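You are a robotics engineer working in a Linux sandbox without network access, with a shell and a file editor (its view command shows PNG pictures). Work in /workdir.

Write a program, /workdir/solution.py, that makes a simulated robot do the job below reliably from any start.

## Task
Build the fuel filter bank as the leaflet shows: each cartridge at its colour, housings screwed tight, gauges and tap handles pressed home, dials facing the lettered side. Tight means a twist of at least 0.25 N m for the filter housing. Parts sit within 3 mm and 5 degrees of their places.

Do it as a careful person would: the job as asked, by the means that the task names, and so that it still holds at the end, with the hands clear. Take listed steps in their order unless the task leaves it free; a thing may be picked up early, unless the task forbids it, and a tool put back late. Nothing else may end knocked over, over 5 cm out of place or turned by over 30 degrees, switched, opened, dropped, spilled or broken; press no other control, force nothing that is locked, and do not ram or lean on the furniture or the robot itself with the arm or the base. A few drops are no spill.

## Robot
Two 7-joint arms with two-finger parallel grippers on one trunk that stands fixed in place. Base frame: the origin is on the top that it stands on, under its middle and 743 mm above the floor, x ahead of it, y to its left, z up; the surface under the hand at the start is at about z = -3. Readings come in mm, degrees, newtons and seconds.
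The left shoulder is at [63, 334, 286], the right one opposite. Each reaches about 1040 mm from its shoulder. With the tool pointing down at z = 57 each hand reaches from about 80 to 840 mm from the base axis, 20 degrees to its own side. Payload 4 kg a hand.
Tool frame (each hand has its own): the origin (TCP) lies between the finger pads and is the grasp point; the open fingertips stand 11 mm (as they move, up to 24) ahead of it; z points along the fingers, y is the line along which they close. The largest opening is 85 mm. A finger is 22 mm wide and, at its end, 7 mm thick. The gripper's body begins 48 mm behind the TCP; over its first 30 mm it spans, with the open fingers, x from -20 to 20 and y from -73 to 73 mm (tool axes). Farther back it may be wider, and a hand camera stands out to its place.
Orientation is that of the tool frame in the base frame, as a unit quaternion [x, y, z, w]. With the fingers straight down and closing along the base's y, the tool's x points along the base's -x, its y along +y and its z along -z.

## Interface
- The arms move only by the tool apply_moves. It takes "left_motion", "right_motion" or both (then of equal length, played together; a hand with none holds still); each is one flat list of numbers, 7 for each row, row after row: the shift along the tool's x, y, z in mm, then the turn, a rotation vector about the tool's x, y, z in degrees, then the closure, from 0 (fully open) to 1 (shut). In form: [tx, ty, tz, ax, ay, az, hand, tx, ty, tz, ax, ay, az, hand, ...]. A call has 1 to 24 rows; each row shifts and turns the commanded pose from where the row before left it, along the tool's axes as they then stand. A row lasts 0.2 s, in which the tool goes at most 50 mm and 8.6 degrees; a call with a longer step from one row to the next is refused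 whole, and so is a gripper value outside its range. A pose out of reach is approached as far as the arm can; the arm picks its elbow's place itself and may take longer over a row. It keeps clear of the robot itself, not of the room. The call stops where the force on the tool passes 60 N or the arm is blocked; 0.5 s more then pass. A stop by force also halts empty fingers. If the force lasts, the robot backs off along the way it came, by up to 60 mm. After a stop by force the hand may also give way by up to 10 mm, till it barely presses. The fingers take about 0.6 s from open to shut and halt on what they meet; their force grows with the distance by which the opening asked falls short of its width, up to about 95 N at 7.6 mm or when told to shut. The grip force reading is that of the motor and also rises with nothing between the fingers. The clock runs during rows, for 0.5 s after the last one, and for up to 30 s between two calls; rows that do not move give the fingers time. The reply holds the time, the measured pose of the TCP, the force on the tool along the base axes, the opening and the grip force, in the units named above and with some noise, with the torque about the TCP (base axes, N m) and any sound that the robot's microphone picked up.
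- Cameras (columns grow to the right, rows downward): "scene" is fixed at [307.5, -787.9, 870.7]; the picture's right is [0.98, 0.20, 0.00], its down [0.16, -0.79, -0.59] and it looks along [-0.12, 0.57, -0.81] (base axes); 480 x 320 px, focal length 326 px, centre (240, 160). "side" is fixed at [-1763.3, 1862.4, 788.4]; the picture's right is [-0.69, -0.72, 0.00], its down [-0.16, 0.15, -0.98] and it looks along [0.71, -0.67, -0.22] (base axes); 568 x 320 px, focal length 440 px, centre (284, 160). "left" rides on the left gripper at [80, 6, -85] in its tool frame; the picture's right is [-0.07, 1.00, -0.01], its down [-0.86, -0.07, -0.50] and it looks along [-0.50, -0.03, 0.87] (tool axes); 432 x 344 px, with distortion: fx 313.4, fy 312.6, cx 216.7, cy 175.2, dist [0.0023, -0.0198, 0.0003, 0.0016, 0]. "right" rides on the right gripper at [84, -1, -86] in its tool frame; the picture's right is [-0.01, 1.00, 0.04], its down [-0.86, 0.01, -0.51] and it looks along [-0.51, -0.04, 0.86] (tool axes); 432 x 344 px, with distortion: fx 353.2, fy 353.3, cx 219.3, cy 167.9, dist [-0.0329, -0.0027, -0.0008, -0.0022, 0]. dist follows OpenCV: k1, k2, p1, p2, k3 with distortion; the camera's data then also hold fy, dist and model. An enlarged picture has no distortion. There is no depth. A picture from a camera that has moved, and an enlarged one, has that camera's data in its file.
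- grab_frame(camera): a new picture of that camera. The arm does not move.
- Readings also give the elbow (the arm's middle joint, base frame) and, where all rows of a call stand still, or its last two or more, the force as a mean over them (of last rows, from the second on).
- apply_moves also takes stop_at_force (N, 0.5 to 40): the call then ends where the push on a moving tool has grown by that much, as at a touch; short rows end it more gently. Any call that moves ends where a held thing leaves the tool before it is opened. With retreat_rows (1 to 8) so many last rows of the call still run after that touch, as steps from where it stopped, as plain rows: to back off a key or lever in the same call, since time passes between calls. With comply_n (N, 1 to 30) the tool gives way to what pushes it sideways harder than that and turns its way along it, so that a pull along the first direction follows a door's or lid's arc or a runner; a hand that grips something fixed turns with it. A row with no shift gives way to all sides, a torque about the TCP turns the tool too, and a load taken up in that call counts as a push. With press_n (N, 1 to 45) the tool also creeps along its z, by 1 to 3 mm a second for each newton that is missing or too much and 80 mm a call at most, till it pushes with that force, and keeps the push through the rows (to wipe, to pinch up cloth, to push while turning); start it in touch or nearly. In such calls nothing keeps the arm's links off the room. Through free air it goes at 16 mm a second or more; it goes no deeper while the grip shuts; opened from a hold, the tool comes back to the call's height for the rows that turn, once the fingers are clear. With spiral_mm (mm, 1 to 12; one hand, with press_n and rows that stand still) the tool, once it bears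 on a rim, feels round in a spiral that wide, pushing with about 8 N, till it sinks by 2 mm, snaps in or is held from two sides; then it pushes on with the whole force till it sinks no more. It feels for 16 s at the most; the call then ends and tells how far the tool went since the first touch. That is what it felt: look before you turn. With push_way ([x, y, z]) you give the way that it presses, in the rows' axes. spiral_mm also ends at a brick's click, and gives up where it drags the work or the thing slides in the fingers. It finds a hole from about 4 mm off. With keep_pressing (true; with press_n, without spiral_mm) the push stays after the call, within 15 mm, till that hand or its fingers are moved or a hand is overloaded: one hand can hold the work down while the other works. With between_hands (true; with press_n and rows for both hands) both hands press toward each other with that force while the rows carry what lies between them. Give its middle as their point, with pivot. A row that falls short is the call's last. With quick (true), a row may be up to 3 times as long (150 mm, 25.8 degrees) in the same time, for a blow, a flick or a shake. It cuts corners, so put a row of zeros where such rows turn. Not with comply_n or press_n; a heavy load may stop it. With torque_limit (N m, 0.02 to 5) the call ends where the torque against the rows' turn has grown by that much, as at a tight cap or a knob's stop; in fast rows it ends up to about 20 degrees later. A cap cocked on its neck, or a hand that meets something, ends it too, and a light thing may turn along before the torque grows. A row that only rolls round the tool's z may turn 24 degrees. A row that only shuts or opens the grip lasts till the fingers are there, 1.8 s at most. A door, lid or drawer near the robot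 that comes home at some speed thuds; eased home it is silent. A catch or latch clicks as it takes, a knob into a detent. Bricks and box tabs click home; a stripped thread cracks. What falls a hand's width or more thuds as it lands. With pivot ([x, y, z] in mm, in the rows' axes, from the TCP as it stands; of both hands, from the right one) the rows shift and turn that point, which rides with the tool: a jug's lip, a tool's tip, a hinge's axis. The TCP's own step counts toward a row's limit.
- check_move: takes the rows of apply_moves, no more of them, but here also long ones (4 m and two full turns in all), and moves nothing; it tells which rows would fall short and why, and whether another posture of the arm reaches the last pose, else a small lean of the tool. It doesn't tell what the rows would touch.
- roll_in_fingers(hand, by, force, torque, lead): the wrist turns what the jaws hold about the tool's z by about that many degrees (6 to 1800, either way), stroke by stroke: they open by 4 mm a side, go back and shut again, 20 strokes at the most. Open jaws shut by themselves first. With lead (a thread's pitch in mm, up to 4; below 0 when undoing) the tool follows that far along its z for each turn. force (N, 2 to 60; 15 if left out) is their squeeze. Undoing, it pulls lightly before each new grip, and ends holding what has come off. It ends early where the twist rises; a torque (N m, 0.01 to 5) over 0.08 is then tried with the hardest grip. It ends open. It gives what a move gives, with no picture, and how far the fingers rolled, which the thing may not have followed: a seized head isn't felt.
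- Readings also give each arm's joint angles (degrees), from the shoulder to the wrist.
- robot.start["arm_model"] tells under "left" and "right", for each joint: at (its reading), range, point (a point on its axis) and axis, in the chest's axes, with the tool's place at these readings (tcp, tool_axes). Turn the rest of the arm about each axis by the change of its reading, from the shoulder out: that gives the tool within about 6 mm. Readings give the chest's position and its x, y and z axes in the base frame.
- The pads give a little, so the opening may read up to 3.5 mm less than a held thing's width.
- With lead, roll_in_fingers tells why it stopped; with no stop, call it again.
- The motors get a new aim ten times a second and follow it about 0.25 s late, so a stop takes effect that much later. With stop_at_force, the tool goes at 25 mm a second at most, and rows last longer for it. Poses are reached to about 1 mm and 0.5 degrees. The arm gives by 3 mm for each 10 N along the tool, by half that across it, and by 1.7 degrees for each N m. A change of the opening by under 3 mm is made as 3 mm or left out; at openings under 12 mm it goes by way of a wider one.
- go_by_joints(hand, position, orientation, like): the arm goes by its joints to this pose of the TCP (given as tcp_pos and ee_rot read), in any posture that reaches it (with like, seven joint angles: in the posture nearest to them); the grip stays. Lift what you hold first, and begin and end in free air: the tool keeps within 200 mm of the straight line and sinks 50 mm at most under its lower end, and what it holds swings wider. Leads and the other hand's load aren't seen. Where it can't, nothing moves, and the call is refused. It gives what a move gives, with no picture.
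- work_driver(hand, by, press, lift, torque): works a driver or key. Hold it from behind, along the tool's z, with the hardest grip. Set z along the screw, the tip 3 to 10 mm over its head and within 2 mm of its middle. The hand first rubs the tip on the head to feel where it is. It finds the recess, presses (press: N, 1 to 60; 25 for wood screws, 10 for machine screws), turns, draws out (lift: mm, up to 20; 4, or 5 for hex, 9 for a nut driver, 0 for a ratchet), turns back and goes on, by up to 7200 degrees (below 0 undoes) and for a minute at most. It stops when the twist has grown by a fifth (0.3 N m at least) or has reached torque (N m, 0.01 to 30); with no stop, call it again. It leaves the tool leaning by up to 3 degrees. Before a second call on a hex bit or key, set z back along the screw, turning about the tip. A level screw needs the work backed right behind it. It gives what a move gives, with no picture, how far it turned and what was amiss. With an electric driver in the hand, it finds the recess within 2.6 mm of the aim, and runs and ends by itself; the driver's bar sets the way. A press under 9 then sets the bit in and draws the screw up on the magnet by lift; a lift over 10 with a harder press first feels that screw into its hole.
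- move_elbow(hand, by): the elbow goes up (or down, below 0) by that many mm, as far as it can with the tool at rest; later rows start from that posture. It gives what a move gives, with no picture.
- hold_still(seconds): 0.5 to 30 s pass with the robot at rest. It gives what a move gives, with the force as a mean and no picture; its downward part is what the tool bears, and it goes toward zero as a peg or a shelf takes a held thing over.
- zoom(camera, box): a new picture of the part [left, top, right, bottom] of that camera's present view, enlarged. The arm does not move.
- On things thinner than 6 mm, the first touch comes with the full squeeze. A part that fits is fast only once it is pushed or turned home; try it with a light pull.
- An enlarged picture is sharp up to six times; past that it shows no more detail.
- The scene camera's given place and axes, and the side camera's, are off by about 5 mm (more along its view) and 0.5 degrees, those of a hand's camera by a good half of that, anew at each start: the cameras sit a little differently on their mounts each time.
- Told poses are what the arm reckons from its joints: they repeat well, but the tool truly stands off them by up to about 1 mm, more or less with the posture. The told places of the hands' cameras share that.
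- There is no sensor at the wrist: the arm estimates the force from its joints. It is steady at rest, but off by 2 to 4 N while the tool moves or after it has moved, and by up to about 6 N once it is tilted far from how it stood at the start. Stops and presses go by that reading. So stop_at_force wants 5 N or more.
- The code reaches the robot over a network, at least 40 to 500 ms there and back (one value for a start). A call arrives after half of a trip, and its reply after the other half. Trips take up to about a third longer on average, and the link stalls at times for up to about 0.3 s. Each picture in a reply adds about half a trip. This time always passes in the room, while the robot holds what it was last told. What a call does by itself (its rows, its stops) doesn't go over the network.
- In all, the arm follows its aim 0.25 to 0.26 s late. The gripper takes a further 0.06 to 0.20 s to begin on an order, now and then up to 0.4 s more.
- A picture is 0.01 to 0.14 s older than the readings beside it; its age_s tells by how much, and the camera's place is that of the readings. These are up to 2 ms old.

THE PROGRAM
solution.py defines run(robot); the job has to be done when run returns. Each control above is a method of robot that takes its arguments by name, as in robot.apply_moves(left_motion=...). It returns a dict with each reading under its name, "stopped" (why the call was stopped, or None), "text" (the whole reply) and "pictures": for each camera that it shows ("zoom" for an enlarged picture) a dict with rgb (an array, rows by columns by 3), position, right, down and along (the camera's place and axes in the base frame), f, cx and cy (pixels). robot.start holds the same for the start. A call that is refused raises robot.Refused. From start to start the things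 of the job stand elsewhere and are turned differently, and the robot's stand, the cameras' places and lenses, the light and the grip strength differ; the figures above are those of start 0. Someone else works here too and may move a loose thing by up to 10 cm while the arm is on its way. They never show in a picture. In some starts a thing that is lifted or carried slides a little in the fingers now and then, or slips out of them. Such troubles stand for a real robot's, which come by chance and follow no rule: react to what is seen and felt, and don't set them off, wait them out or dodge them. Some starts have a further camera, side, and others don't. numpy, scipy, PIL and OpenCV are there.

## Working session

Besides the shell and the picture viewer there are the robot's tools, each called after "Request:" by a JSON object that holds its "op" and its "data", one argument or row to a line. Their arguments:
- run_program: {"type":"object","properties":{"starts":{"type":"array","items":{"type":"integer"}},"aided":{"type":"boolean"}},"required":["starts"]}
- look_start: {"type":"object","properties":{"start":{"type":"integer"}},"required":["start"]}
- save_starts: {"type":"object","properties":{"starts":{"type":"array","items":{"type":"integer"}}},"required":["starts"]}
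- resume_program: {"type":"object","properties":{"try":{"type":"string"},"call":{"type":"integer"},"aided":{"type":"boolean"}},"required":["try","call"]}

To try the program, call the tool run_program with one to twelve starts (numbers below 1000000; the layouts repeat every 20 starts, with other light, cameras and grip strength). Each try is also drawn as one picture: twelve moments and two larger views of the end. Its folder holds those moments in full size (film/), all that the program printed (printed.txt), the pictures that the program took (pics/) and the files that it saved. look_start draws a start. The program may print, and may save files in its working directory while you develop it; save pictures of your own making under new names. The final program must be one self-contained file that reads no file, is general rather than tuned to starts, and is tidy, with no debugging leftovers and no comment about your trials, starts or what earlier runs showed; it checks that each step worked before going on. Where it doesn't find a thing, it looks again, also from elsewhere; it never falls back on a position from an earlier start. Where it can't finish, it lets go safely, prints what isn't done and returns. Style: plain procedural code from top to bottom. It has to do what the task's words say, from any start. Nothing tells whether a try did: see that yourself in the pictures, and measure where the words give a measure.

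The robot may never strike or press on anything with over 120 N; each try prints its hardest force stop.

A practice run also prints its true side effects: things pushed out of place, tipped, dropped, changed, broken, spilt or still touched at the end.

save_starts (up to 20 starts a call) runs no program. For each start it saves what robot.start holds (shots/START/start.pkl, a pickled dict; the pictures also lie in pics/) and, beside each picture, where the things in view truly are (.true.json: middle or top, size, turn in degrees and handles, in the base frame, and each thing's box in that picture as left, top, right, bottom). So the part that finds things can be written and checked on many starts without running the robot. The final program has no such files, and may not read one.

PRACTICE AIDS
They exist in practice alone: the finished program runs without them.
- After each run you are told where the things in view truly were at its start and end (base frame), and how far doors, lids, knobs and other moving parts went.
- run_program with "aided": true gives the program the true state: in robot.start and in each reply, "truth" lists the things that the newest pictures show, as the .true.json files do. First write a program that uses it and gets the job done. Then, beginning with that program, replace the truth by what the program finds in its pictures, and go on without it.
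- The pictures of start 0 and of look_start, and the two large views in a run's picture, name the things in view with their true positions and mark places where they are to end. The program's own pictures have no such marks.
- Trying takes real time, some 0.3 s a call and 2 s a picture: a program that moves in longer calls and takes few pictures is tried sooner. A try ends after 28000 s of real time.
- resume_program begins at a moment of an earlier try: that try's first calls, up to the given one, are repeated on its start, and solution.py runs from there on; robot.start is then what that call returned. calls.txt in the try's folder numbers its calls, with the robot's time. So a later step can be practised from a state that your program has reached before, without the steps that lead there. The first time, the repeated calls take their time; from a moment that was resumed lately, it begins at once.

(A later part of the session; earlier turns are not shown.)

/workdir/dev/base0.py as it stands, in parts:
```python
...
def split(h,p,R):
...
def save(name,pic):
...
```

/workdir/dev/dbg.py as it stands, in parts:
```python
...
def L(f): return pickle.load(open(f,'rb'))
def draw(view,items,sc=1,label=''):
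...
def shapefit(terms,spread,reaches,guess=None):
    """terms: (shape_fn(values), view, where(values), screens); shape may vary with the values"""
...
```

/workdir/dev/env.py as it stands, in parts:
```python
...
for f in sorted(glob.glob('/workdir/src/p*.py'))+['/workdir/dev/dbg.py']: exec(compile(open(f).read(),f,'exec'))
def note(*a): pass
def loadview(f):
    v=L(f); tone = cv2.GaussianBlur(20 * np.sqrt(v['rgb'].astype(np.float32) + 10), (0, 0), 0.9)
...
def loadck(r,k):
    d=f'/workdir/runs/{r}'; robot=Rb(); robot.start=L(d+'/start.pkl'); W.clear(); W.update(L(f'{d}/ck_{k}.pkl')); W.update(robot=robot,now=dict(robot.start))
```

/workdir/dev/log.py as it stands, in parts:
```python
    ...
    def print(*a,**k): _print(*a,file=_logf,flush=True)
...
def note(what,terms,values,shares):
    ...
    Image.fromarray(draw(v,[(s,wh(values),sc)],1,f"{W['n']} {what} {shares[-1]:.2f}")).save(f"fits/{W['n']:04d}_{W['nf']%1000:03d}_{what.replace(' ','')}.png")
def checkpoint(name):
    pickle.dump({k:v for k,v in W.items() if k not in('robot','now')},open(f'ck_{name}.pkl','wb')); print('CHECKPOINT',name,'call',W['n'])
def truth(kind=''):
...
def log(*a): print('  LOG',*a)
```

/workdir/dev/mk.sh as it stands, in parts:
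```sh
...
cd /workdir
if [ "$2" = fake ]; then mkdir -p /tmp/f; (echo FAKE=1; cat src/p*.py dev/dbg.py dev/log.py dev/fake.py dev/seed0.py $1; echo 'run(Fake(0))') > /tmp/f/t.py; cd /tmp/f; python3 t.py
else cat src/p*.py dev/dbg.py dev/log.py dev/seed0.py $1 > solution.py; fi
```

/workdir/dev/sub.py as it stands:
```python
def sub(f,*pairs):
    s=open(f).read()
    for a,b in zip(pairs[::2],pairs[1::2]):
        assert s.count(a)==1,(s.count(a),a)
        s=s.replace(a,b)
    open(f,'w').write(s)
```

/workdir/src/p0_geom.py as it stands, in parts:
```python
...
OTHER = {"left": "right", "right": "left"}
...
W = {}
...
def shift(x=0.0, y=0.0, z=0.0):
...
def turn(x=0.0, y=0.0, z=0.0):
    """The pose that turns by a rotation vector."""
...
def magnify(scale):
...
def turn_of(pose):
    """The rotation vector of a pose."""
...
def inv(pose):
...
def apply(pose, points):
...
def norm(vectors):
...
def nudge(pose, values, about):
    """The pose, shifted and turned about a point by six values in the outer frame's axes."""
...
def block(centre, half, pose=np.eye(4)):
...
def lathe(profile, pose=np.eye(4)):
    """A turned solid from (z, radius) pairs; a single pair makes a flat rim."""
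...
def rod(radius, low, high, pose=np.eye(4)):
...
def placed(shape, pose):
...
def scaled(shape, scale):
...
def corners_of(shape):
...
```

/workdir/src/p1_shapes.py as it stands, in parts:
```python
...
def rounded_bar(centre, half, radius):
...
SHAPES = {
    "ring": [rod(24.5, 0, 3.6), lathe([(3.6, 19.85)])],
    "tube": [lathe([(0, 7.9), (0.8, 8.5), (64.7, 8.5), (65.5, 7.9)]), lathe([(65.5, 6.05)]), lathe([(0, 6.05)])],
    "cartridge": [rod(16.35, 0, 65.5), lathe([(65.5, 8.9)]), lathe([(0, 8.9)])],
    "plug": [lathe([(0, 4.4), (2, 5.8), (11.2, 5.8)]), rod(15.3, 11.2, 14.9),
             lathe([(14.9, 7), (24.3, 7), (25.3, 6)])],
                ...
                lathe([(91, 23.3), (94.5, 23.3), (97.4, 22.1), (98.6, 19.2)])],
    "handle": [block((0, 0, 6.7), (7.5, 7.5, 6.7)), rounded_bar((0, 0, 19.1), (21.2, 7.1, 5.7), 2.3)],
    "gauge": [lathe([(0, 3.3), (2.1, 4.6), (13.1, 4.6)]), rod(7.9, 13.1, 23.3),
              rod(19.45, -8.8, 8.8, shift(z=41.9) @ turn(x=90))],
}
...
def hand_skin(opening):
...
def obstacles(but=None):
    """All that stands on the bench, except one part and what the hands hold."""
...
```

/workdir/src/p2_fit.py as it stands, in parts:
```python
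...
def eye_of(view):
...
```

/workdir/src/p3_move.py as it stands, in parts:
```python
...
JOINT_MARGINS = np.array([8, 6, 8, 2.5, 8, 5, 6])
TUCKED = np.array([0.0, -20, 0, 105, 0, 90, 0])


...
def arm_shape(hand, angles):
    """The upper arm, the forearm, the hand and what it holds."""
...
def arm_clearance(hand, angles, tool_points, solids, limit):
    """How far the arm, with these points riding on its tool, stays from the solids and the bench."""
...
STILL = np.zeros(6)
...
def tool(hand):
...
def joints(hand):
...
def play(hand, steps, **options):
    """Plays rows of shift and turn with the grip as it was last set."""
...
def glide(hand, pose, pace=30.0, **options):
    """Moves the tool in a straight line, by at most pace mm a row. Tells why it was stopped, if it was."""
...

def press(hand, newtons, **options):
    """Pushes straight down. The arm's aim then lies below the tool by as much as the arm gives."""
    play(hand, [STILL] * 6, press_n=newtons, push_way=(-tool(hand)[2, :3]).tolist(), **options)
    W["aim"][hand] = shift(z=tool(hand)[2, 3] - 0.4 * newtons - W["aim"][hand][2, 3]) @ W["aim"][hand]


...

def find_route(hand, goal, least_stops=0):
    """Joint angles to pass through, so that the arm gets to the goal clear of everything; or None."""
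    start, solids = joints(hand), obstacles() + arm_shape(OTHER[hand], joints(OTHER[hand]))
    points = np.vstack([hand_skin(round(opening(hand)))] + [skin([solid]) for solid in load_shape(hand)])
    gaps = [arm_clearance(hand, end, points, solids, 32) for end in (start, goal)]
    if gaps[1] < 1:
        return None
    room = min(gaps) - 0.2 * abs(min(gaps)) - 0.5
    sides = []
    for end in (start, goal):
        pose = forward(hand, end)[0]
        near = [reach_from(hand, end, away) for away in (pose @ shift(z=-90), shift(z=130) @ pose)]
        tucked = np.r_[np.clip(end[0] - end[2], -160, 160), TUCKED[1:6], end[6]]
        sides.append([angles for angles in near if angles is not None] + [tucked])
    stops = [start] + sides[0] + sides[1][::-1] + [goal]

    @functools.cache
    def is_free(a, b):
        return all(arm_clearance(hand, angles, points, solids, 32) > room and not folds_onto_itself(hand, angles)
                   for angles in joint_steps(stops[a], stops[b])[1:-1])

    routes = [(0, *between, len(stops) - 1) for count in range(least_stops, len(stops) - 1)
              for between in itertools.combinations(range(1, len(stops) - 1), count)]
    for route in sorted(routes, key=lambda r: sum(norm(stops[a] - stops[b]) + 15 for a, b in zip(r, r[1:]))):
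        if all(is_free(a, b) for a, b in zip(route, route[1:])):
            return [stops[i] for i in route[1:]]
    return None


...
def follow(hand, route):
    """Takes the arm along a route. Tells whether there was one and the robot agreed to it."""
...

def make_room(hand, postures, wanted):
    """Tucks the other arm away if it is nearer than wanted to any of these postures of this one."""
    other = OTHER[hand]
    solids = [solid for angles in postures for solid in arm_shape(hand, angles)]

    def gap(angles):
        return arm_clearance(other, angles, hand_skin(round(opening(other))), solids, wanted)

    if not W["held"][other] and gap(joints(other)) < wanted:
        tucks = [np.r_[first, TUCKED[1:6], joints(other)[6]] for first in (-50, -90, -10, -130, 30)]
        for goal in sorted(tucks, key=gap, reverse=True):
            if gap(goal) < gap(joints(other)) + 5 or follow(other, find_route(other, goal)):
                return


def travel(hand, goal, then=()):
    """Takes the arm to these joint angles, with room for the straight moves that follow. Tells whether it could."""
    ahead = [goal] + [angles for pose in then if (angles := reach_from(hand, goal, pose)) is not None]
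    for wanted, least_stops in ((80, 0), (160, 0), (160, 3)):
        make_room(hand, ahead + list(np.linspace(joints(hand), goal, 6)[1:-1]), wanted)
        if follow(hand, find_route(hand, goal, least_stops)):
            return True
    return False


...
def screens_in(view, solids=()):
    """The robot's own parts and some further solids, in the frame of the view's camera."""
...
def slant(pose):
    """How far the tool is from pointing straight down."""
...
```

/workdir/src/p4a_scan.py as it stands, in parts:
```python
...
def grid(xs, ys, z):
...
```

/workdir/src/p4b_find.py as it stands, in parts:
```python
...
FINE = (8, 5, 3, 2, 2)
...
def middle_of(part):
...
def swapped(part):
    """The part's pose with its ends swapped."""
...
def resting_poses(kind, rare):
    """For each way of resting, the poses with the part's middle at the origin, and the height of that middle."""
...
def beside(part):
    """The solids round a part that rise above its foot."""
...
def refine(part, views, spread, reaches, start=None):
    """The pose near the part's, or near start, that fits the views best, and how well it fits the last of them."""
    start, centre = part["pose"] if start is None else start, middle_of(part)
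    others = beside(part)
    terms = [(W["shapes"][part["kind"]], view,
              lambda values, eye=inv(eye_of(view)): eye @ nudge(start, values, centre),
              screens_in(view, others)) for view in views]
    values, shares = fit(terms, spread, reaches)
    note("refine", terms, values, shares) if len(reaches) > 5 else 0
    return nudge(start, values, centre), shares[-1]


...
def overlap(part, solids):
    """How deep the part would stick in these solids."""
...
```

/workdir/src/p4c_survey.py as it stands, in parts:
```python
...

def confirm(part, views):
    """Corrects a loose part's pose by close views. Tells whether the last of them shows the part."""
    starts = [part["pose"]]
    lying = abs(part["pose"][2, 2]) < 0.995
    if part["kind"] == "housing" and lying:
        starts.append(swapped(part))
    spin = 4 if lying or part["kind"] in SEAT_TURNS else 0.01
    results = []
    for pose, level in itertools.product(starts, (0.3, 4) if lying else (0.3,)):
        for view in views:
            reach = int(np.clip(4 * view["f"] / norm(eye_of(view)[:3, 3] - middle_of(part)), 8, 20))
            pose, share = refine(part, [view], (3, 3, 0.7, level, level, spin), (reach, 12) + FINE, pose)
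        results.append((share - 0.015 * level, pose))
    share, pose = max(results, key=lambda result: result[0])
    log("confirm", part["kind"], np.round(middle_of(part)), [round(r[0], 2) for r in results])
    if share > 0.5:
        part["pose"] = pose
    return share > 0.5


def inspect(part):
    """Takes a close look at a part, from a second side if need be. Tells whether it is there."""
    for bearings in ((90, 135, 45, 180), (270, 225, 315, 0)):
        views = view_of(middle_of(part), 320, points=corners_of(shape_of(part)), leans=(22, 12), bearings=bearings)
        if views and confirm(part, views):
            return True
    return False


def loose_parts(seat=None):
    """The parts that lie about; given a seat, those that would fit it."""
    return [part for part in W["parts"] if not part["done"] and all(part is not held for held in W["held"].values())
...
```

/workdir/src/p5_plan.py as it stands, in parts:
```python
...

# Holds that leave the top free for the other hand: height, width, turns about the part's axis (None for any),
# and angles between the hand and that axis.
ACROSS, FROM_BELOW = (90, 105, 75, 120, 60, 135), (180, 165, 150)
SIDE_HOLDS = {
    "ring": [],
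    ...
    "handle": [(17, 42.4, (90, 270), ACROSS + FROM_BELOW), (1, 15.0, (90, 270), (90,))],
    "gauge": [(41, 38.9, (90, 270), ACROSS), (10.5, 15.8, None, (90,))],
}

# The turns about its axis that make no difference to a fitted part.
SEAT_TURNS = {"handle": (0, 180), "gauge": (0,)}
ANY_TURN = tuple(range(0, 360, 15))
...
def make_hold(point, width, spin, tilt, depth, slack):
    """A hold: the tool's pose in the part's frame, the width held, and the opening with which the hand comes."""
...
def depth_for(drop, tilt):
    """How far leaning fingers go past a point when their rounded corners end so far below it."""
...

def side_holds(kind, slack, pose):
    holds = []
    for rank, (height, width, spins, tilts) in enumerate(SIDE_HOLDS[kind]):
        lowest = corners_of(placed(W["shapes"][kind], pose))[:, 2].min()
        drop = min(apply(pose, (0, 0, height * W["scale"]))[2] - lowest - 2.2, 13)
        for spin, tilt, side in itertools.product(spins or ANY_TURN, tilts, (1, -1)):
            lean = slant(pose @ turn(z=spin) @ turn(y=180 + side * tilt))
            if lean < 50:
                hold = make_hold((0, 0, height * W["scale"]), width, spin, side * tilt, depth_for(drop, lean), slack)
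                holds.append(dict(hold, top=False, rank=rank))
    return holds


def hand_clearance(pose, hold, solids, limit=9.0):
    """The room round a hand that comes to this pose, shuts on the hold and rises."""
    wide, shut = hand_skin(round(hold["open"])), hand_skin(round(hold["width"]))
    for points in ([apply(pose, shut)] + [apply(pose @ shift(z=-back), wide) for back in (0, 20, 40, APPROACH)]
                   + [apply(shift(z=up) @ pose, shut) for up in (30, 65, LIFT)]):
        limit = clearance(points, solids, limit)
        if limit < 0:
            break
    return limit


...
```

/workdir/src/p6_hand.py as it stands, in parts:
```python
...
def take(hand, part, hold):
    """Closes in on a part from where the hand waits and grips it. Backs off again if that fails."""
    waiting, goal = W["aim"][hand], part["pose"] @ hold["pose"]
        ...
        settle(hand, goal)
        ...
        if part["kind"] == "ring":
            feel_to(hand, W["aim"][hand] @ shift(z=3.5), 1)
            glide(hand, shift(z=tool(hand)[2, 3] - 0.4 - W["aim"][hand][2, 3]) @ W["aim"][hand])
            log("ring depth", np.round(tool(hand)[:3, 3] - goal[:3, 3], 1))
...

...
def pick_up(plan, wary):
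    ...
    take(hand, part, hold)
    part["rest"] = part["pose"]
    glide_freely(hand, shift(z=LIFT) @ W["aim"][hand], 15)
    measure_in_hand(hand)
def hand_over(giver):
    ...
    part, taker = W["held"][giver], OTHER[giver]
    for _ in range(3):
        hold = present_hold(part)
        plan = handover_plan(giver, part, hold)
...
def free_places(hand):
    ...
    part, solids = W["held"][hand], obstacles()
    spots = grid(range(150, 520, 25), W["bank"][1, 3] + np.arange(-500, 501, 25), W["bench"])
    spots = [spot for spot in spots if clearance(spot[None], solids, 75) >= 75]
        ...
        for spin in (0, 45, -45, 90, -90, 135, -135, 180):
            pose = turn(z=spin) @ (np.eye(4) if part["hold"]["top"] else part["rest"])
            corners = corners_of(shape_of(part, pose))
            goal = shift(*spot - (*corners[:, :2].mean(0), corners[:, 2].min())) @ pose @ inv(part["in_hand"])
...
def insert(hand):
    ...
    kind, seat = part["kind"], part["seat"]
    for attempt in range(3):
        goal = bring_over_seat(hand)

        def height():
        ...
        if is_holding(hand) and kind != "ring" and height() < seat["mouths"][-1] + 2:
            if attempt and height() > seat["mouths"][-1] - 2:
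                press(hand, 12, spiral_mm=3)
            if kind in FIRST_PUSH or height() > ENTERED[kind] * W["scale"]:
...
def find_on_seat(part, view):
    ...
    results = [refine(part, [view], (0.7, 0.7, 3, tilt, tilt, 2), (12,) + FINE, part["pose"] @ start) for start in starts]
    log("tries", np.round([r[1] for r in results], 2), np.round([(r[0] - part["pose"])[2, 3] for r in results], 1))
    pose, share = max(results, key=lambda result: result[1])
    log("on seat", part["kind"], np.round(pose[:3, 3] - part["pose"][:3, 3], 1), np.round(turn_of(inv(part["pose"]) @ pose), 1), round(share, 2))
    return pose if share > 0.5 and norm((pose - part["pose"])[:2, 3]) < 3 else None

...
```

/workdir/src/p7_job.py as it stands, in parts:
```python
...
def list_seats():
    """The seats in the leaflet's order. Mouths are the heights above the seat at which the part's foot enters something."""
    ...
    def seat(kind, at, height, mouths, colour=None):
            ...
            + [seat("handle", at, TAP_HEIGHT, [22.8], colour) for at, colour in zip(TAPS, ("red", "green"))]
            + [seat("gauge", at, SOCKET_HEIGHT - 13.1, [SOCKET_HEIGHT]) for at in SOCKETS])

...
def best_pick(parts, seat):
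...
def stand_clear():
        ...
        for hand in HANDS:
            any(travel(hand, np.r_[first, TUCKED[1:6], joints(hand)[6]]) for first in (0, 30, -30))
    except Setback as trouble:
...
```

View /tmp/m.png

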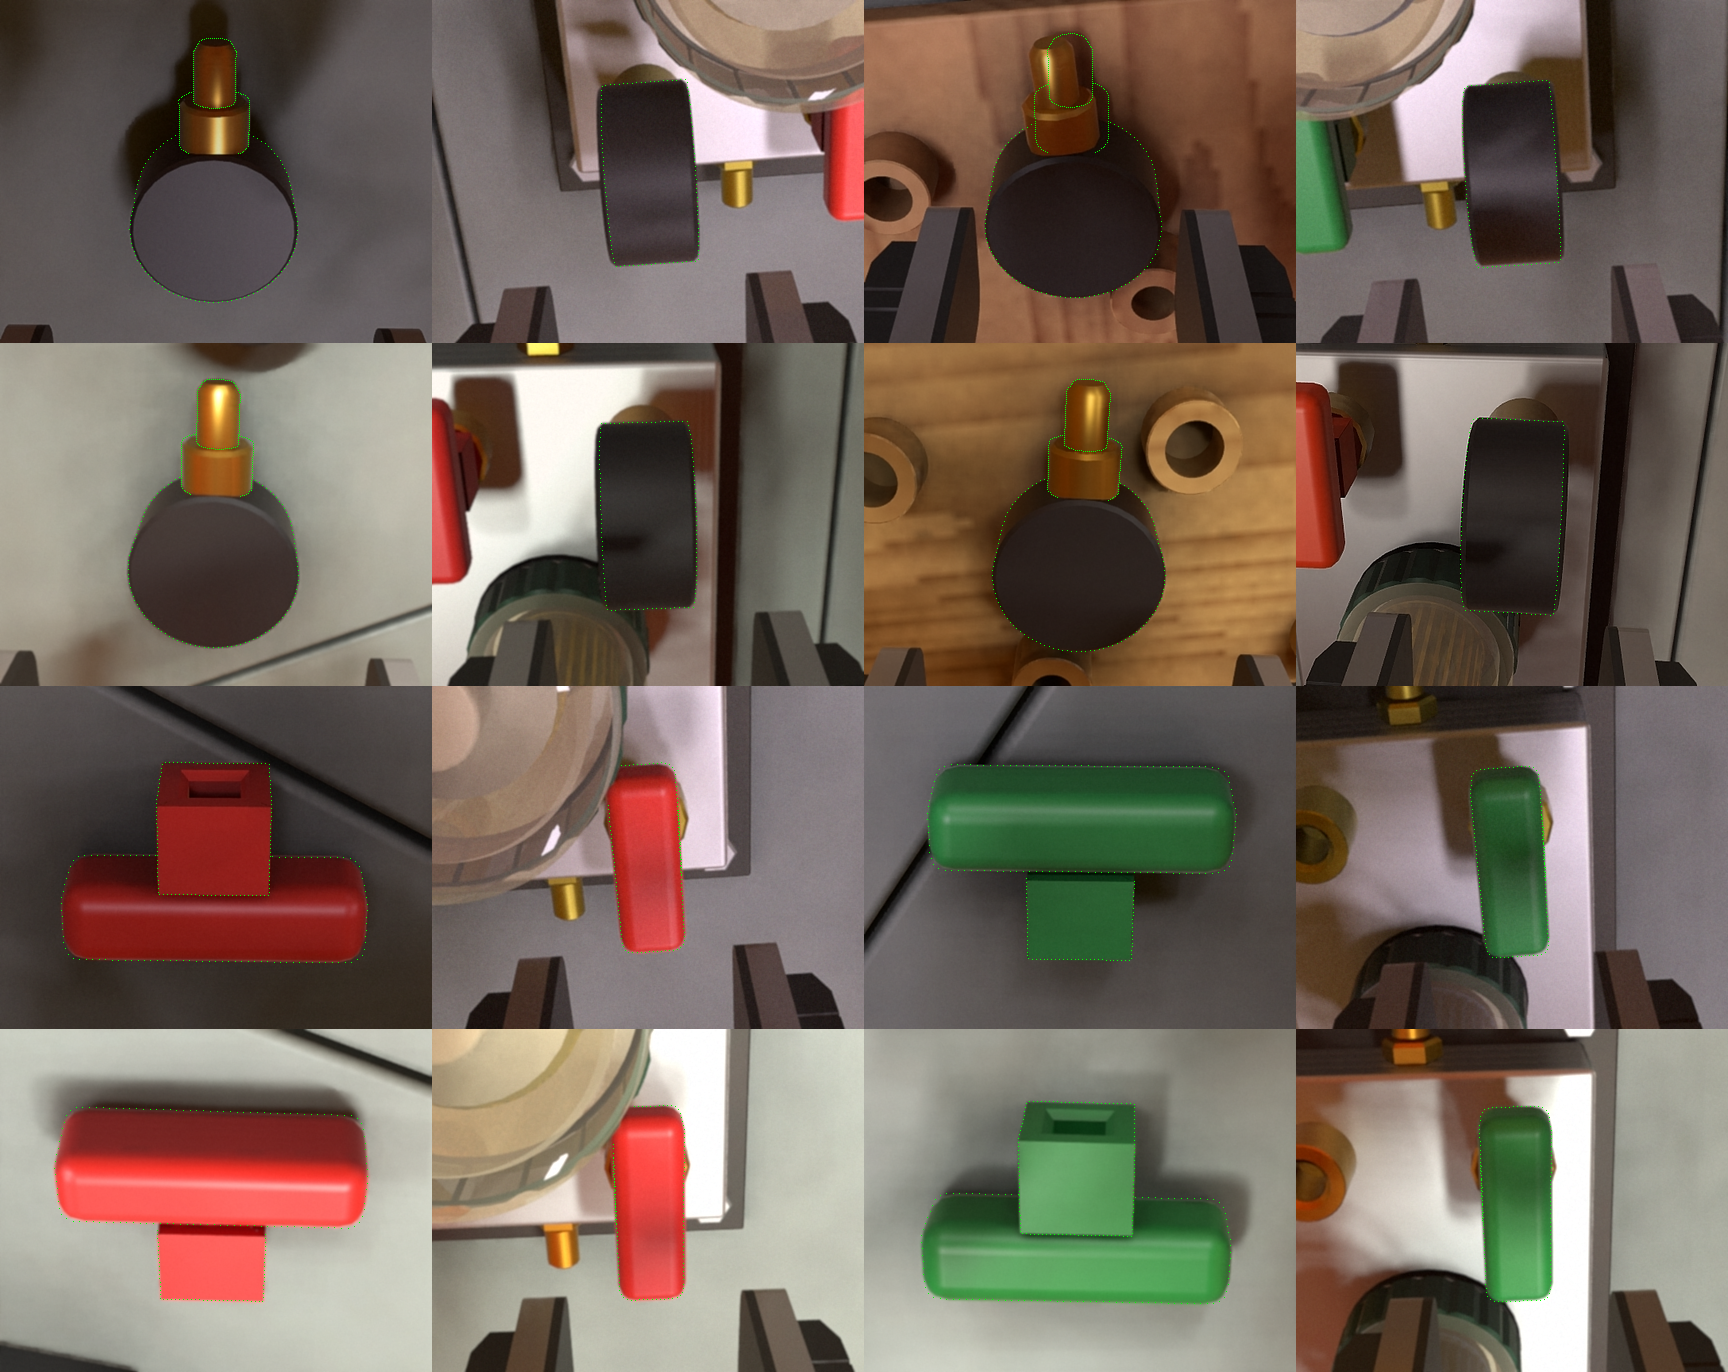

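```bash
cd /workdir && cat > /tmp/t.py <<'EOF'
exec(open('/workdir/dev/env.py').read())
data=L('/tmp/gh.pkl')
G0=np.array([19.45,8.8,8.8,1.2,1.2,.5,41.9,7.9,4.6,13.1,3.3,2.1])
def gauge(v):
    R,hb,hf,cb,cb2,cf,zc,rh,rs,z1,r0,z0=G0+v[:12]
    return [lathe([(0, r0), (z0, rs), (z1, rs)]), rod(rh, z1, 23.3),lathe([(-hb,R-cb),(-hb+cb2,R),(hf-cf,R),(hf,R-cf)], shift(z=zc) @ turn(x=90))]
H0=np.array([7.5,13.4,21.2,7.1,5.7,2.3,19.1])
def handle(v):
    a,h,x,y,z,r,c=H0+v[:7]
    return [block((0, 0, h/2), (a, a, h/2)), rounded_bar((0, 0, c), (x, y, z), r)]
for k,fn,P0 in (('gauge',gauge,G0),('handle',handle,H0)):
    D=[d for i,d in enumerate(data[k]) if (k,i)!=('gauge',2)]; n=len(P0); terms=[]; spread=[.6]*n
    for i,(v,E,P,s,sc) in enumerate(D):
        terms.append((fn,v,lambda x,i=i,E=E,P=P,s=s:E@nudge(P,x[n+6*i:n+6*i+6],P[:3,3])@magnify(s),sc)); spread+=[1,1,.4,.5,.5,2]
    vals,sh=shapefit(terms,spread,(6,4,3,2,2))
    print(k,P0+vals[:n],sh)
EOF
python3 /tmp/t.py
```

```text
gauge [19.46  9.12  8.67  1.12  0.31  0.62 41.71  7.9   4.63 13.73  3.37  2.04] [(0.92, 0.21), (0.86, 0.26), (0.72, 0.22), (0.85, 0.26), (0.86, 0.17), (0.93, 0.26), (0.93, 0.25), (0.86, 0.25), (0.93, 0.31), (0.89, 0.33), (0.91, 0.15), (0.93, 0.19), (0.79, 0.22), (0.92, 0.17), (0.8, 0.32)]
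handle [ 7.5  13.28 21.26  7.26  6.01  3.45 19.12] [(0.99, 0.2), (0.98, 0.19), (0.98, 0.42), (0.97, 0.29), (0.94, 0.28), (0.97, 0.27), (0.94, 0.29), (0.96, 0.26), (0.96, 0.24), (0.8, 0.35), (0.96, 0.17), (1.0, 0.27), (0.99, 0.23), (0.97, 0.23), (0.91, 0.27), (0.83, 0.21), (0.98, 0.24), (1.0, 0.23), (0.97, 0.43), (0.97, 0.37)]
```

```bash
cd /workdir && cat > /tmp/ed.py <<'EOF'
exec(open('dev/sub.py').read())
sub('src/p1_shapes.py',
'[block((0, 0, 6.7), (7.5, 7.5, 6.7)), rounded_bar((0, 0, 19.1), (21.2, 7.1, 5.7), 2.3)]','[block((0, 0, 6.65), (7.5, 7.5, 6.65)), rounded_bar((0, 0, 19.1), (21.25, 7.25, 6), 3.45)]',
'''[lathe([(0, 3.3), (2.1, 4.6), (13.1, 4.6)]), rod(7.9, 13.1, 23.3),
              rod(19.45, -8.8, 8.8, shift(z=41.9) @ turn(x=90))]''',
'''[lathe([(0, 3.35), (2.05, 4.6), (13.7, 4.6)]), rod(7.9, 13.7, 23.3),
              lathe([(-9.1, 18.3), (-8.7, 19.45), (8.1, 19.45), (8.7, 18.85)], shift(z=41.7) @ turn(x=90))]''')
sub('src/p7_job.py','SOCKET_HEIGHT - 13.1,','2.0,')
sub('dev/log.py',"pickle.dump({k:v for k,v in W.items() if k not in('robot','now')},","pickle.dump({**{k:v for k,v in W.items() if k not in('robot','now')},'now0':{k:v for k,v in W['now'].items() if k!='pictures'}},")
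sub('dev/env.py',"now=dict(robot.start))","now={**robot.start,**W.get('now0',{})})")
EOF
python3 /tmp/ed.py;  sed -n '/SEAT 10/,/SEAT 11/p' runs/020_start22/log.txt | cut -c1-100 | head -14; cat > /tmp/t.py <<'EOF'
exec(open('/workdir/dev/env.py').read())
loadck('020_start22',10); seat=list_seats()[10]
plan=best_pick(loose_parts(seat),seat); print(plan['hand'],plan['angles'],plan['hold']['spin'])
h='left'
for first in (-50,-90,-10,-130,30):
    W['now']['right_joint angles']=np.r_[first,TUCKED[1:]]
    arm=arm_shape('right',joints('right'))
    print(first,arm_clearance(h,plan['angles'],hand_skin(24),arm,200),arm_clearance(h,plan['angles'],hand_skin(24),obstacles(),200),arm_clearance('right',joints('right'),hand_skin(24),obstacles(),200))
print(W['aim'])
EOF
python3 /tmp/t.py
```

```text
SEAT 10 ('plug', None) wall 1021
CHECKPOINT 10 call 565
  LOG PLAN ('plug', None) left 32 [ 212. -385.    7.] {'width': np.float64(16.1), 'open': np.float64
   #566 t969.4 apply l  p[187.2, 479.2, 400.1] F[2.3, 2.0, -0.1] M[-0.09, 0.26, 0.01] w24.0 g0.1  
   #567 t974.2 go_by r  p[186.9, -479.6, 400.1] F[1.5, -1.1, -1.3] M[0.15, 0.18, -0.08] w0.0 g69.1  
Setback with a plug: the left arm has no clear way.
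  LOG PLAN ('plug', None) left 34 [ 212. -385.    7.] {'width': np.float64(16.1), 'open': np.float64
Setback with a plug: the left arm has no clear way.
  LOG PLAN ('plug', None) left 34 [ 212. -385.    7.] {'width': np.float64(16.1), 'open': np.float64
   #568 t983.1 go_by r  p[61.3, -526.5, 400.6] F[-0.3, -1.7, -1.3] M[0.39, -0.07, -0.02] w0.0 g69.4 
   #569 t987.1 go_by l  p[541.6, 207.1, 392.2] F[0.5, 3.8, 0.1] M[-0.51, 0.36, -0.1] w24.0 g0.0  
   #570 t990.9 go_by l  p[217.1, -370.3, 184.3] F[-0.1, 1.7, -0.3] M[-0.27, 0.05, 0.14] w24.0 g0.0  
   #571 t992.2 go_by l  p[213.5, -379.1, 95.8] F[0.2, 2.0, 1.2] M[-0.14, 0.08, 0.1] w24.0 g0.0  
   #572 t993.2 apply l  p[213.5, -379.0, 95.7] F[0.3, 2.1, 1.5] M[-0.12, 0.09, 0.14] w32.0 g0.0  
left [ 74.98  69.96 -25.33  28.28  28.57  80.47 -51.48] 195
-50 26.06550370592204 32.9971369709738 49.16710022905177
-90 23.608555262550652 32.9971369709738 49.16710022905177
-10 13.247241760615353 32.9971369709738 49.16710022905177
-130 -8.286649208621583 32.9971369709738 49.1671002290516
30 -34.329146814787 32.9971369709738 49.16710022905177
{'left': array([[ -0.57,   0.82,   0.06, 187.19],
       [  0.82,   0.57,   0.07, 479.43],
       [  0.02,   0.08,  -1.  , 400.34],
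       [  0.  ,   0.  ,   0.  ,   1.  ]]), 'right': array([[   0.99,    0.11,   -0.  ,  284.2 ],
       [   0.11,   -0.99,    0.  , -121.1 ],
       [  -0.  ,   -0.  ,   -1.  ,  222.  ],
       [   0.  ,    0.  ,    0.  ,    1.  ]])}
```

```bash
cd /workdir && cat > /tmp/ed.py <<'EOF'
exec(open('dev/sub.py').read())
sub('src/p3_move.py',
'''TUCKED = np.array([0.0, -20, 0, 105, 0, 90, 0])
''','''
# Joints 2 to 6 of an arm that is drawn in.
TUCKED, UPRIGHT = (-20.0, 0, 105, 0, 90), (0.0, 0, 92, 0, 88)
''',
'''def find_route(hand, goal, least_stops=0):
    """Joint angles to pass through, so that the arm gets to the goal clear of everything; or None."""
    start, solids = joints(hand), obstacles() + arm_shape(OTHER[hand], joints(OTHER[hand]))
''','''def find_route(hand, goal, other_at=None):
    """Joint angles to pass through, so that the arm gets to the goal clear of everything; or None."""
    start = joints(hand)
    solids = obstacles() + arm_shape(OTHER[hand], joints(OTHER[hand]) if other_at is None else other_at)
''',
'TUCKED[1:6], end[6]]','TUCKED, end[6]]',
'range(least_stops, len(stops) - 1)','range(len(stops) - 1)',
'''def make_room(hand, postures, wanted):
''','''def parkings(hand, firsts=(-50, -90, -10, -130, 30)):
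    return [np.r_[first, bends, joints(hand)[6]] for bends in (TUCKED, UPRIGHT) for first in firsts]


def make_room(hand, postures, wanted=80):
''',
'''        tucks = [np.r_[first, TUCKED[1:6], joints(other)[6]] for first in (-50, -90, -10, -130, 30)]
        for goal in sorted(tucks, key=gap, reverse=True):
''','''        for goal in sorted(parkings(other), key=gap, reverse=True):
''',
'''    for wanted, least_stops in ((80, 0), (160, 0), (160, 3)):
        make_room(hand, ahead + list(np.linspace(joints(hand), goal, 6)[1:-1]), wanted)
        if follow(hand, find_route(hand, goal, least_stops)):
            return True
    return False
''','''    make_room(hand, ahead + list(np.linspace(joints(hand), goal, 6)[1:-1]))
    other, route = OTHER[hand], find_route(hand, goal)
    for parked in () if route or W["held"][other] else parkings(other):
        if find_route(hand, goal, parked) and follow(other, find_route(other, parked)):
            return follow(hand, find_route(hand, goal, parked))
    return follow(hand, route)
''',
'''    play(hand, [STILL] * 6, press_n=newtons, push_way=(-tool(hand)[2, :3]).tolist(), **options)
    W["aim"][hand] = shift(z=tool(hand)[2, 3] - 0.4 * newtons - W["aim"][hand][2, 3]) @ W["aim"][hand]
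''','''    reply = play(hand, [STILL] * 6, press_n=newtons, push_way=(-tool(hand)[2, :3]).tolist(), **options)
    W["aim"][hand] = tool(hand) if reply["stopped"] else sunk(hand, 0.4 * newtons)
''',
'''def press(hand, newtons''','''def sunk(hand, depth):
    """The arm's aim, set so far below the height at which the tool stands."""
    return shift(z=tool(hand)[2, 3] - depth - W["aim"][hand][2, 3]) @ W["aim"][hand]


def press(hand, newtons''')
sub('src/p7_job.py','any(travel(hand, np.r_[first, TUCKED[1:6], joints(hand)[6]]) for first in (0, 30, -30))','any(travel(hand, parked) for parked in parkings(hand, (0, 30, -30)))')
sub('src/p6_hand.py',
'glide(hand, shift(z=tool(hand)[2, 3] - 0.4 - W["aim"][hand][2, 3]) @ W["aim"][hand])','glide(hand, sunk(hand, 0.4))',
'''            if attempt and height() > seat["mouths"][-1] - 2:
''','''            if height() > seat["mouths"][-1] - (2.5 if kind in ("plug", "housing") else 5) * W["scale"]:
''','for attempt in range(3):\n        goal','for _ in range(3):\n        goal',
'''            pose = turn(z=spin) @ (np.eye(4) if part["hold"]["top"] else part["rest"])
''','''            pose = turn(z=spin) @ rest
''',
'''    spots = grid(range(150''','''    rests = [poses[0] for poses, _ in resting_poses(part["kind"], rare=True)]
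    rest = min(rests, key=lambda pose: slant(pose @ inv(part["in_hand"])))
    spots = grid(range(150''',
'''    part["rest"] = part["pose"]
''','')
sub('src/p5_plan.py',
'''# Holds that leave the top free for the other hand: height, width, turns about the part's axis (None for any),
# and angles between the hand and that axis.
''','''# Holds that leave the top free for the other hand: height, width, turns about the part's axis (None for any),
# and angles between the hand and that axis. A gauge's dial can also be taken across any of its diameters.
DIAL_ROLLS = (0, 12, -12, 24, -24, 36, -36, 50, -50, 70, -70, 90)
''','(41, 38.9, (90, 270), ACROSS)','(41.7, 38.9, (90, 270), ACROSS)',
'''        for spin, tilt, side in itertools.product(spins or ANY_TURN, tilts, (1, -1)):
            lean = slant(pose @ turn(z=spin) @ turn(y=180 + side * tilt))
            if lean < 50:
                hold = make_hold((0, 0, height * W["scale"]), width, spin, side * tilt, depth_for(drop, lean), slack)
                holds.append(dict(hold, top=False, rank=rank))
''','''        rolls = DIAL_ROLLS if (kind, rank) == ("gauge", 0) else (0,)
        for spin, tilt, side, rolled in itertools.product(spins or ANY_TURN, tilts, (1, -1), rolls):
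            lean = slant(pose @ turn(y=rolled) @ turn(z=spin) @ turn(y=180 + side * tilt))
            if lean < 50:
                hold = make_hold((0, 0, 0), width, spin, side * tilt, depth_for(drop, lean), slack)
                hold["pose"] = shift(z=height * W["scale"]) @ turn(y=rolled) @ hold["pose"]
                holds.append(dict(hold, top=False, rank=rank + abs(rolled) / 30))
''')
sub('src/p4c_survey.py',open('src/p4c_survey.py').read().split('def confirm(part, views):')[1].split('def inspect')[0],
'''
    """Corrects a loose part's pose by close views. Tells whether the last of them shows the part."""
    upright = abs(part["pose"][2, 2]) > 0.995
    turning = not upright or part["kind"] in SEAT_TURNS
    flat, leaning = (3, 3, 0.7, 0.3, 0.3, 4 if turning else 0.01), (4, 4, 3, 7, 7, 5)
    trials = [(part["pose"], flat, 0)]
    if part["kind"] == "housing":
        trials.append((swapped(part), flat, 0.03))
    if turning:
        trials += [(nudge(part["pose"], (0, 0, 0, 0, 0, spin), middle_of(part)), flat, 0.01) for spin in (-8, 8)]
    if not upright or part["kind"] in ("ring", "plug"):
        trials += [(nudge(part["pose"], (0, 0, abs(x + y) / 5, x, y, 0), middle_of(part)), leaning, 0.08)
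                   for x, y in ((0, 0), (16, 0), (-16, 0), (0, 16), (0, -16))]
    results = []
    for pose, spread, handicap in trials:
        for view in views:
            reach = int(np.clip(4 * view["f"] / norm(eye_of(view)[:3, 3] - middle_of(part)), 8, 20))
            pose, share = refine(part, [view], spread, (reach, 12) + FINE, pose)
        results.append((share - handicap, pose))
        if share > 0.92:
            break
    share, pose = max(results, key=lambda result: result[0])
    log("confirm", part["kind"], np.round(middle_of(part)), [round(r[0], 2) for r in results], np.round(middle_of(dict(part, pose=pose)) - middle_of(part), 1), np.round(turn_of(pose @ inv(part["pose"]))))
    note_part("confirm", part, views[-1], pose, share)
    if share > 0.5:
        part["pose"] = pose
    return share > 0.5


''')
sub('src/p4b_find.py','''    note("refine", terms, values, shares) if len(reaches) > 5 else 0
''','')
sub('src/p6_hand.py','''    log("tries", np.round([r[1] for r in results], 2), np.round([(r[0] - part["pose"])[2, 3] for r in results], 1))
    pose, share = max(results, key=lambda result: result[1])
''','''    pose, share = max(results, key=lambda result: result[1])
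    note_part("on seat", part, view, pose, share)
''')
sub('dev/log.py',"def checkpoint(name):",'''def note_part(what,part,v,pose,share):
    os.makedirs('fits',exist_ok=True)
    pickle.dump((part,pose),open(f"views/{v['n']:04d}.part",'wb'))
    Image.fromarray(draw(v,[(W['shapes'][part['kind']],inv(eye_of(v))@pose,screens_in(v,beside(part)))],1,f"     {what} {share:.2f}")).save(f"fits/{W['n']:04d}_{what.replace(' ','')}.png")
def checkpoint(name):''')
sub('dev/env.py','def note(*a): pass','def note(*a): pass\nnote_part=note')
EOF
python3 /tmp/ed.py; cat > /tmp/t.py <<'EOF'
import os; os.environ['V']='1'
exec(open('/workdir/dev/env.py').read())
for r,n in (('020_start21',104),('020_start23',109)):
    loadck(r,0); W['shapes']={k:scaled(s,W['scale']) for k,s in SHAPES.items()}; part=[p for p in W['parts'] if p['kind']=='gauge'][1]
    v=loadview(f'/workdir/runs/{r}/views/{n:04d}.pkl'); t=time.time(); confirm(part,[v]); print(time.time()-t,overlap(part,W['fixtures']))
    loadck(r,18); W['shapes']={k:scaled(s,W['scale']) for k,s in SHAPES.items()}; loose_parts()[0]['pose']=part['pose']; seat=list_seats()[18]
    for st in (seat,None):
        t=time.time(); plan=best_pick(loose_parts(seat),st); print(time.time()-t, plan and (plan['cost'],plan['hand'],{k:v for k,v in plan['hold'].items() if k!='pose'}))
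EOF
python3 /tmp/t.py
```

```text
  LOG confirm gauge [ 460. -479.    3.] [0.7, 0.69, 0.74, 0.78, 0.4, 0.48, 0.78, 0.53] [-1.9  0.   5.6] [ 4. 19. -0.]
0.3866548538208008 -0.0
0.6328690052032471 None
0.3516995906829834 (np.float64(79.9201731643003), 'right', {'width': np.float64(40.681835883073035), 'open': np.float64(47.681835883073035), 'tilt': 120, 'spin': 90, 'top': False, 'rank': 3.0})
  LOG confirm gauge [ 337. -394.   11.] [0.81, 0.79, 0.82, 0.71, 0.71, 0.71, 0.71, 0.71] [-0.1  0.3  0.5] [ 0. -0.  1.]
0.34792065620422363 -0.0
2.611523151397705 (np.float64(218.55312480891894), 'right', {'width': np.float64(38.77954321140555), 'open': np.float64(54.77954321140555), 'tilt': -120, 'spin': 270, 'top': False, 'rank': 1.2})
0.12464785575866699 (np.float64(33.38483843788792), 'right', {'width': np.float64(38.77954321140555), 'open': np.float64(54.77954321140555), 'tilt': 90, 'spin': 90, 'top': False, 'rank': 1.6666666666666667})
```

```bash
cd /workdir && cat > /tmp/ed.py <<'EOF'
exec(open('dev/sub.py').read())
s=open('src/p5_plan.py').read()
sub('src/p5_plan.py',
s[s.index('# Holds that leave the top free'):s.index('# The turns about its axis that make')],
'''# Holds that leave the top free for the other hand: height, width, how far the fingertips must pass the part's axis,
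# turns about that axis (None for any), and angles between the hand and that axis.
ACROSS, FROM_BELOW = (90, 105, 75, 120, 60, 135), (180, 165, 150)
SIDE_HOLDS = {
    "ring": [],
    "tube": [(20, 17.0, 1.5, None, ACROSS)],
    "cartridge": [(20, 32.7, 3, None, ACROSS)],
    "plug": [(10, 30.6, 2, None, ACROSS), (5, 11.6, 1, None, FROM_BELOW)],
    "housing": [(42, 47.0, 5, None, ACROSS), (22, 47.0, 5, None, ACROSS), (13, 47.5, 5, None, FROM_BELOW)],
    "handle": [(17, 42.4, -1, (90, 270), ACROSS + FROM_BELOW), (1, 15.0, -2, (90, 270), (90,))],
    "gauge": [(41.7, 38.9, -3, (90, 270), ACROSS), (10.5, 15.8, 1.5, None, (90,))],
}

# A gauge's dial can also be taken across the diameters that are turned by so much.
DIAL_ROLLS = (0, 12, -12, 24, -24, 36, -36)

''',
s[s.index('def side_holds'):s.index('def hand_clearance')],
'''def side_holds(kind, slack, pose):
    """Side holds of a part that lies in this pose: as deep as the floor under it allows, and shallower."""
    lowest = corners_of(placed(W["shapes"][kind], pose))[:, 2].min()
    holds = []
    for rank, (height, width, least, spins, tilts) in enumerate(SIDE_HOLDS[kind]):
        rolls = DIAL_ROLLS if (kind, rank) == ("gauge", 0) else (0,)
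        for spin, tilt, side, rolled in itertools.product(spins or ANY_TURN, tilts, (1, -1), rolls):
            hold = make_hold((0, 0, 0), width, spin, side * tilt, 0, slack)
            grip = shift(z=height * W["scale"]) @ turn(y=rolled) @ hold["pose"]
            if slant(pose @ grip) < 50:
                tips = min(apply(pose @ grip, hand_skin(round(hold[gap])))[:, 2].min() for gap in ("width", "open"))
                deepest = min((tips - lowest - 2.2) / -(pose @ grip)[2, 2], 5 if tilt > 140 and kind == "plug" else 13)
                holds += [dict(hold, pose=grip @ shift(z=depth), top=False, rank=rank + abs(rolled) / 30 + step)
                          for step, depth in enumerate(np.arange(deepest, least, -3))]
    return holds


''')
EOF
python3 /tmp/ed.py; python3 /tmp/t.py
```

```text
  LOG confirm gauge [ 460. -479.    3.] [0.7, 0.69, 0.74, 0.78, 0.4, 0.48, 0.78, 0.53] [-1.9  0.   5.6] [ 4. 19. -0.]
0.4018383026123047 -0.0
1.8084235191345215 (np.float64(136.37602074312144), 'right', {'width': np.float64(40.681835883073035), 'open': np.float64(56.681835883073035), 'tilt': -90, 'spin': 270, 'top': False, 'rank': 0.0})
0.04530835151672363 (np.float64(19.269698994864253), 'right', {'width': np.float64(40.681835883073035), 'open': np.float64(56.681835883073035), 'tilt': 90, 'spin': 90, 'top': False, 'rank': 0.0})
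  LOG confirm gauge [ 337. -394.   11.] [0.81, 0.79, 0.82, 0.71, 0.71, 0.71, 0.71, 0.71] [-0.1  0.3  0.5] [ 0. -0.  1.]
0.37181568145751953 -0.0
1.8951857089996338 (np.float64(217.20943210477003), 'right', {'width': np.float64(38.77954321140555), 'open': np.float64(54.77954321140555), 'tilt': -120, 'spin': 270, 'top': False, 'rank': 1.2})
0.3168466091156006 (np.float64(53.94936284092583), 'right', {'width': np.float64(38.77954321140555), 'open': np.float64(54.77954321140555), 'tilt': 120, 'spin': 90, 'top': False, 'rank': 1.2})
```

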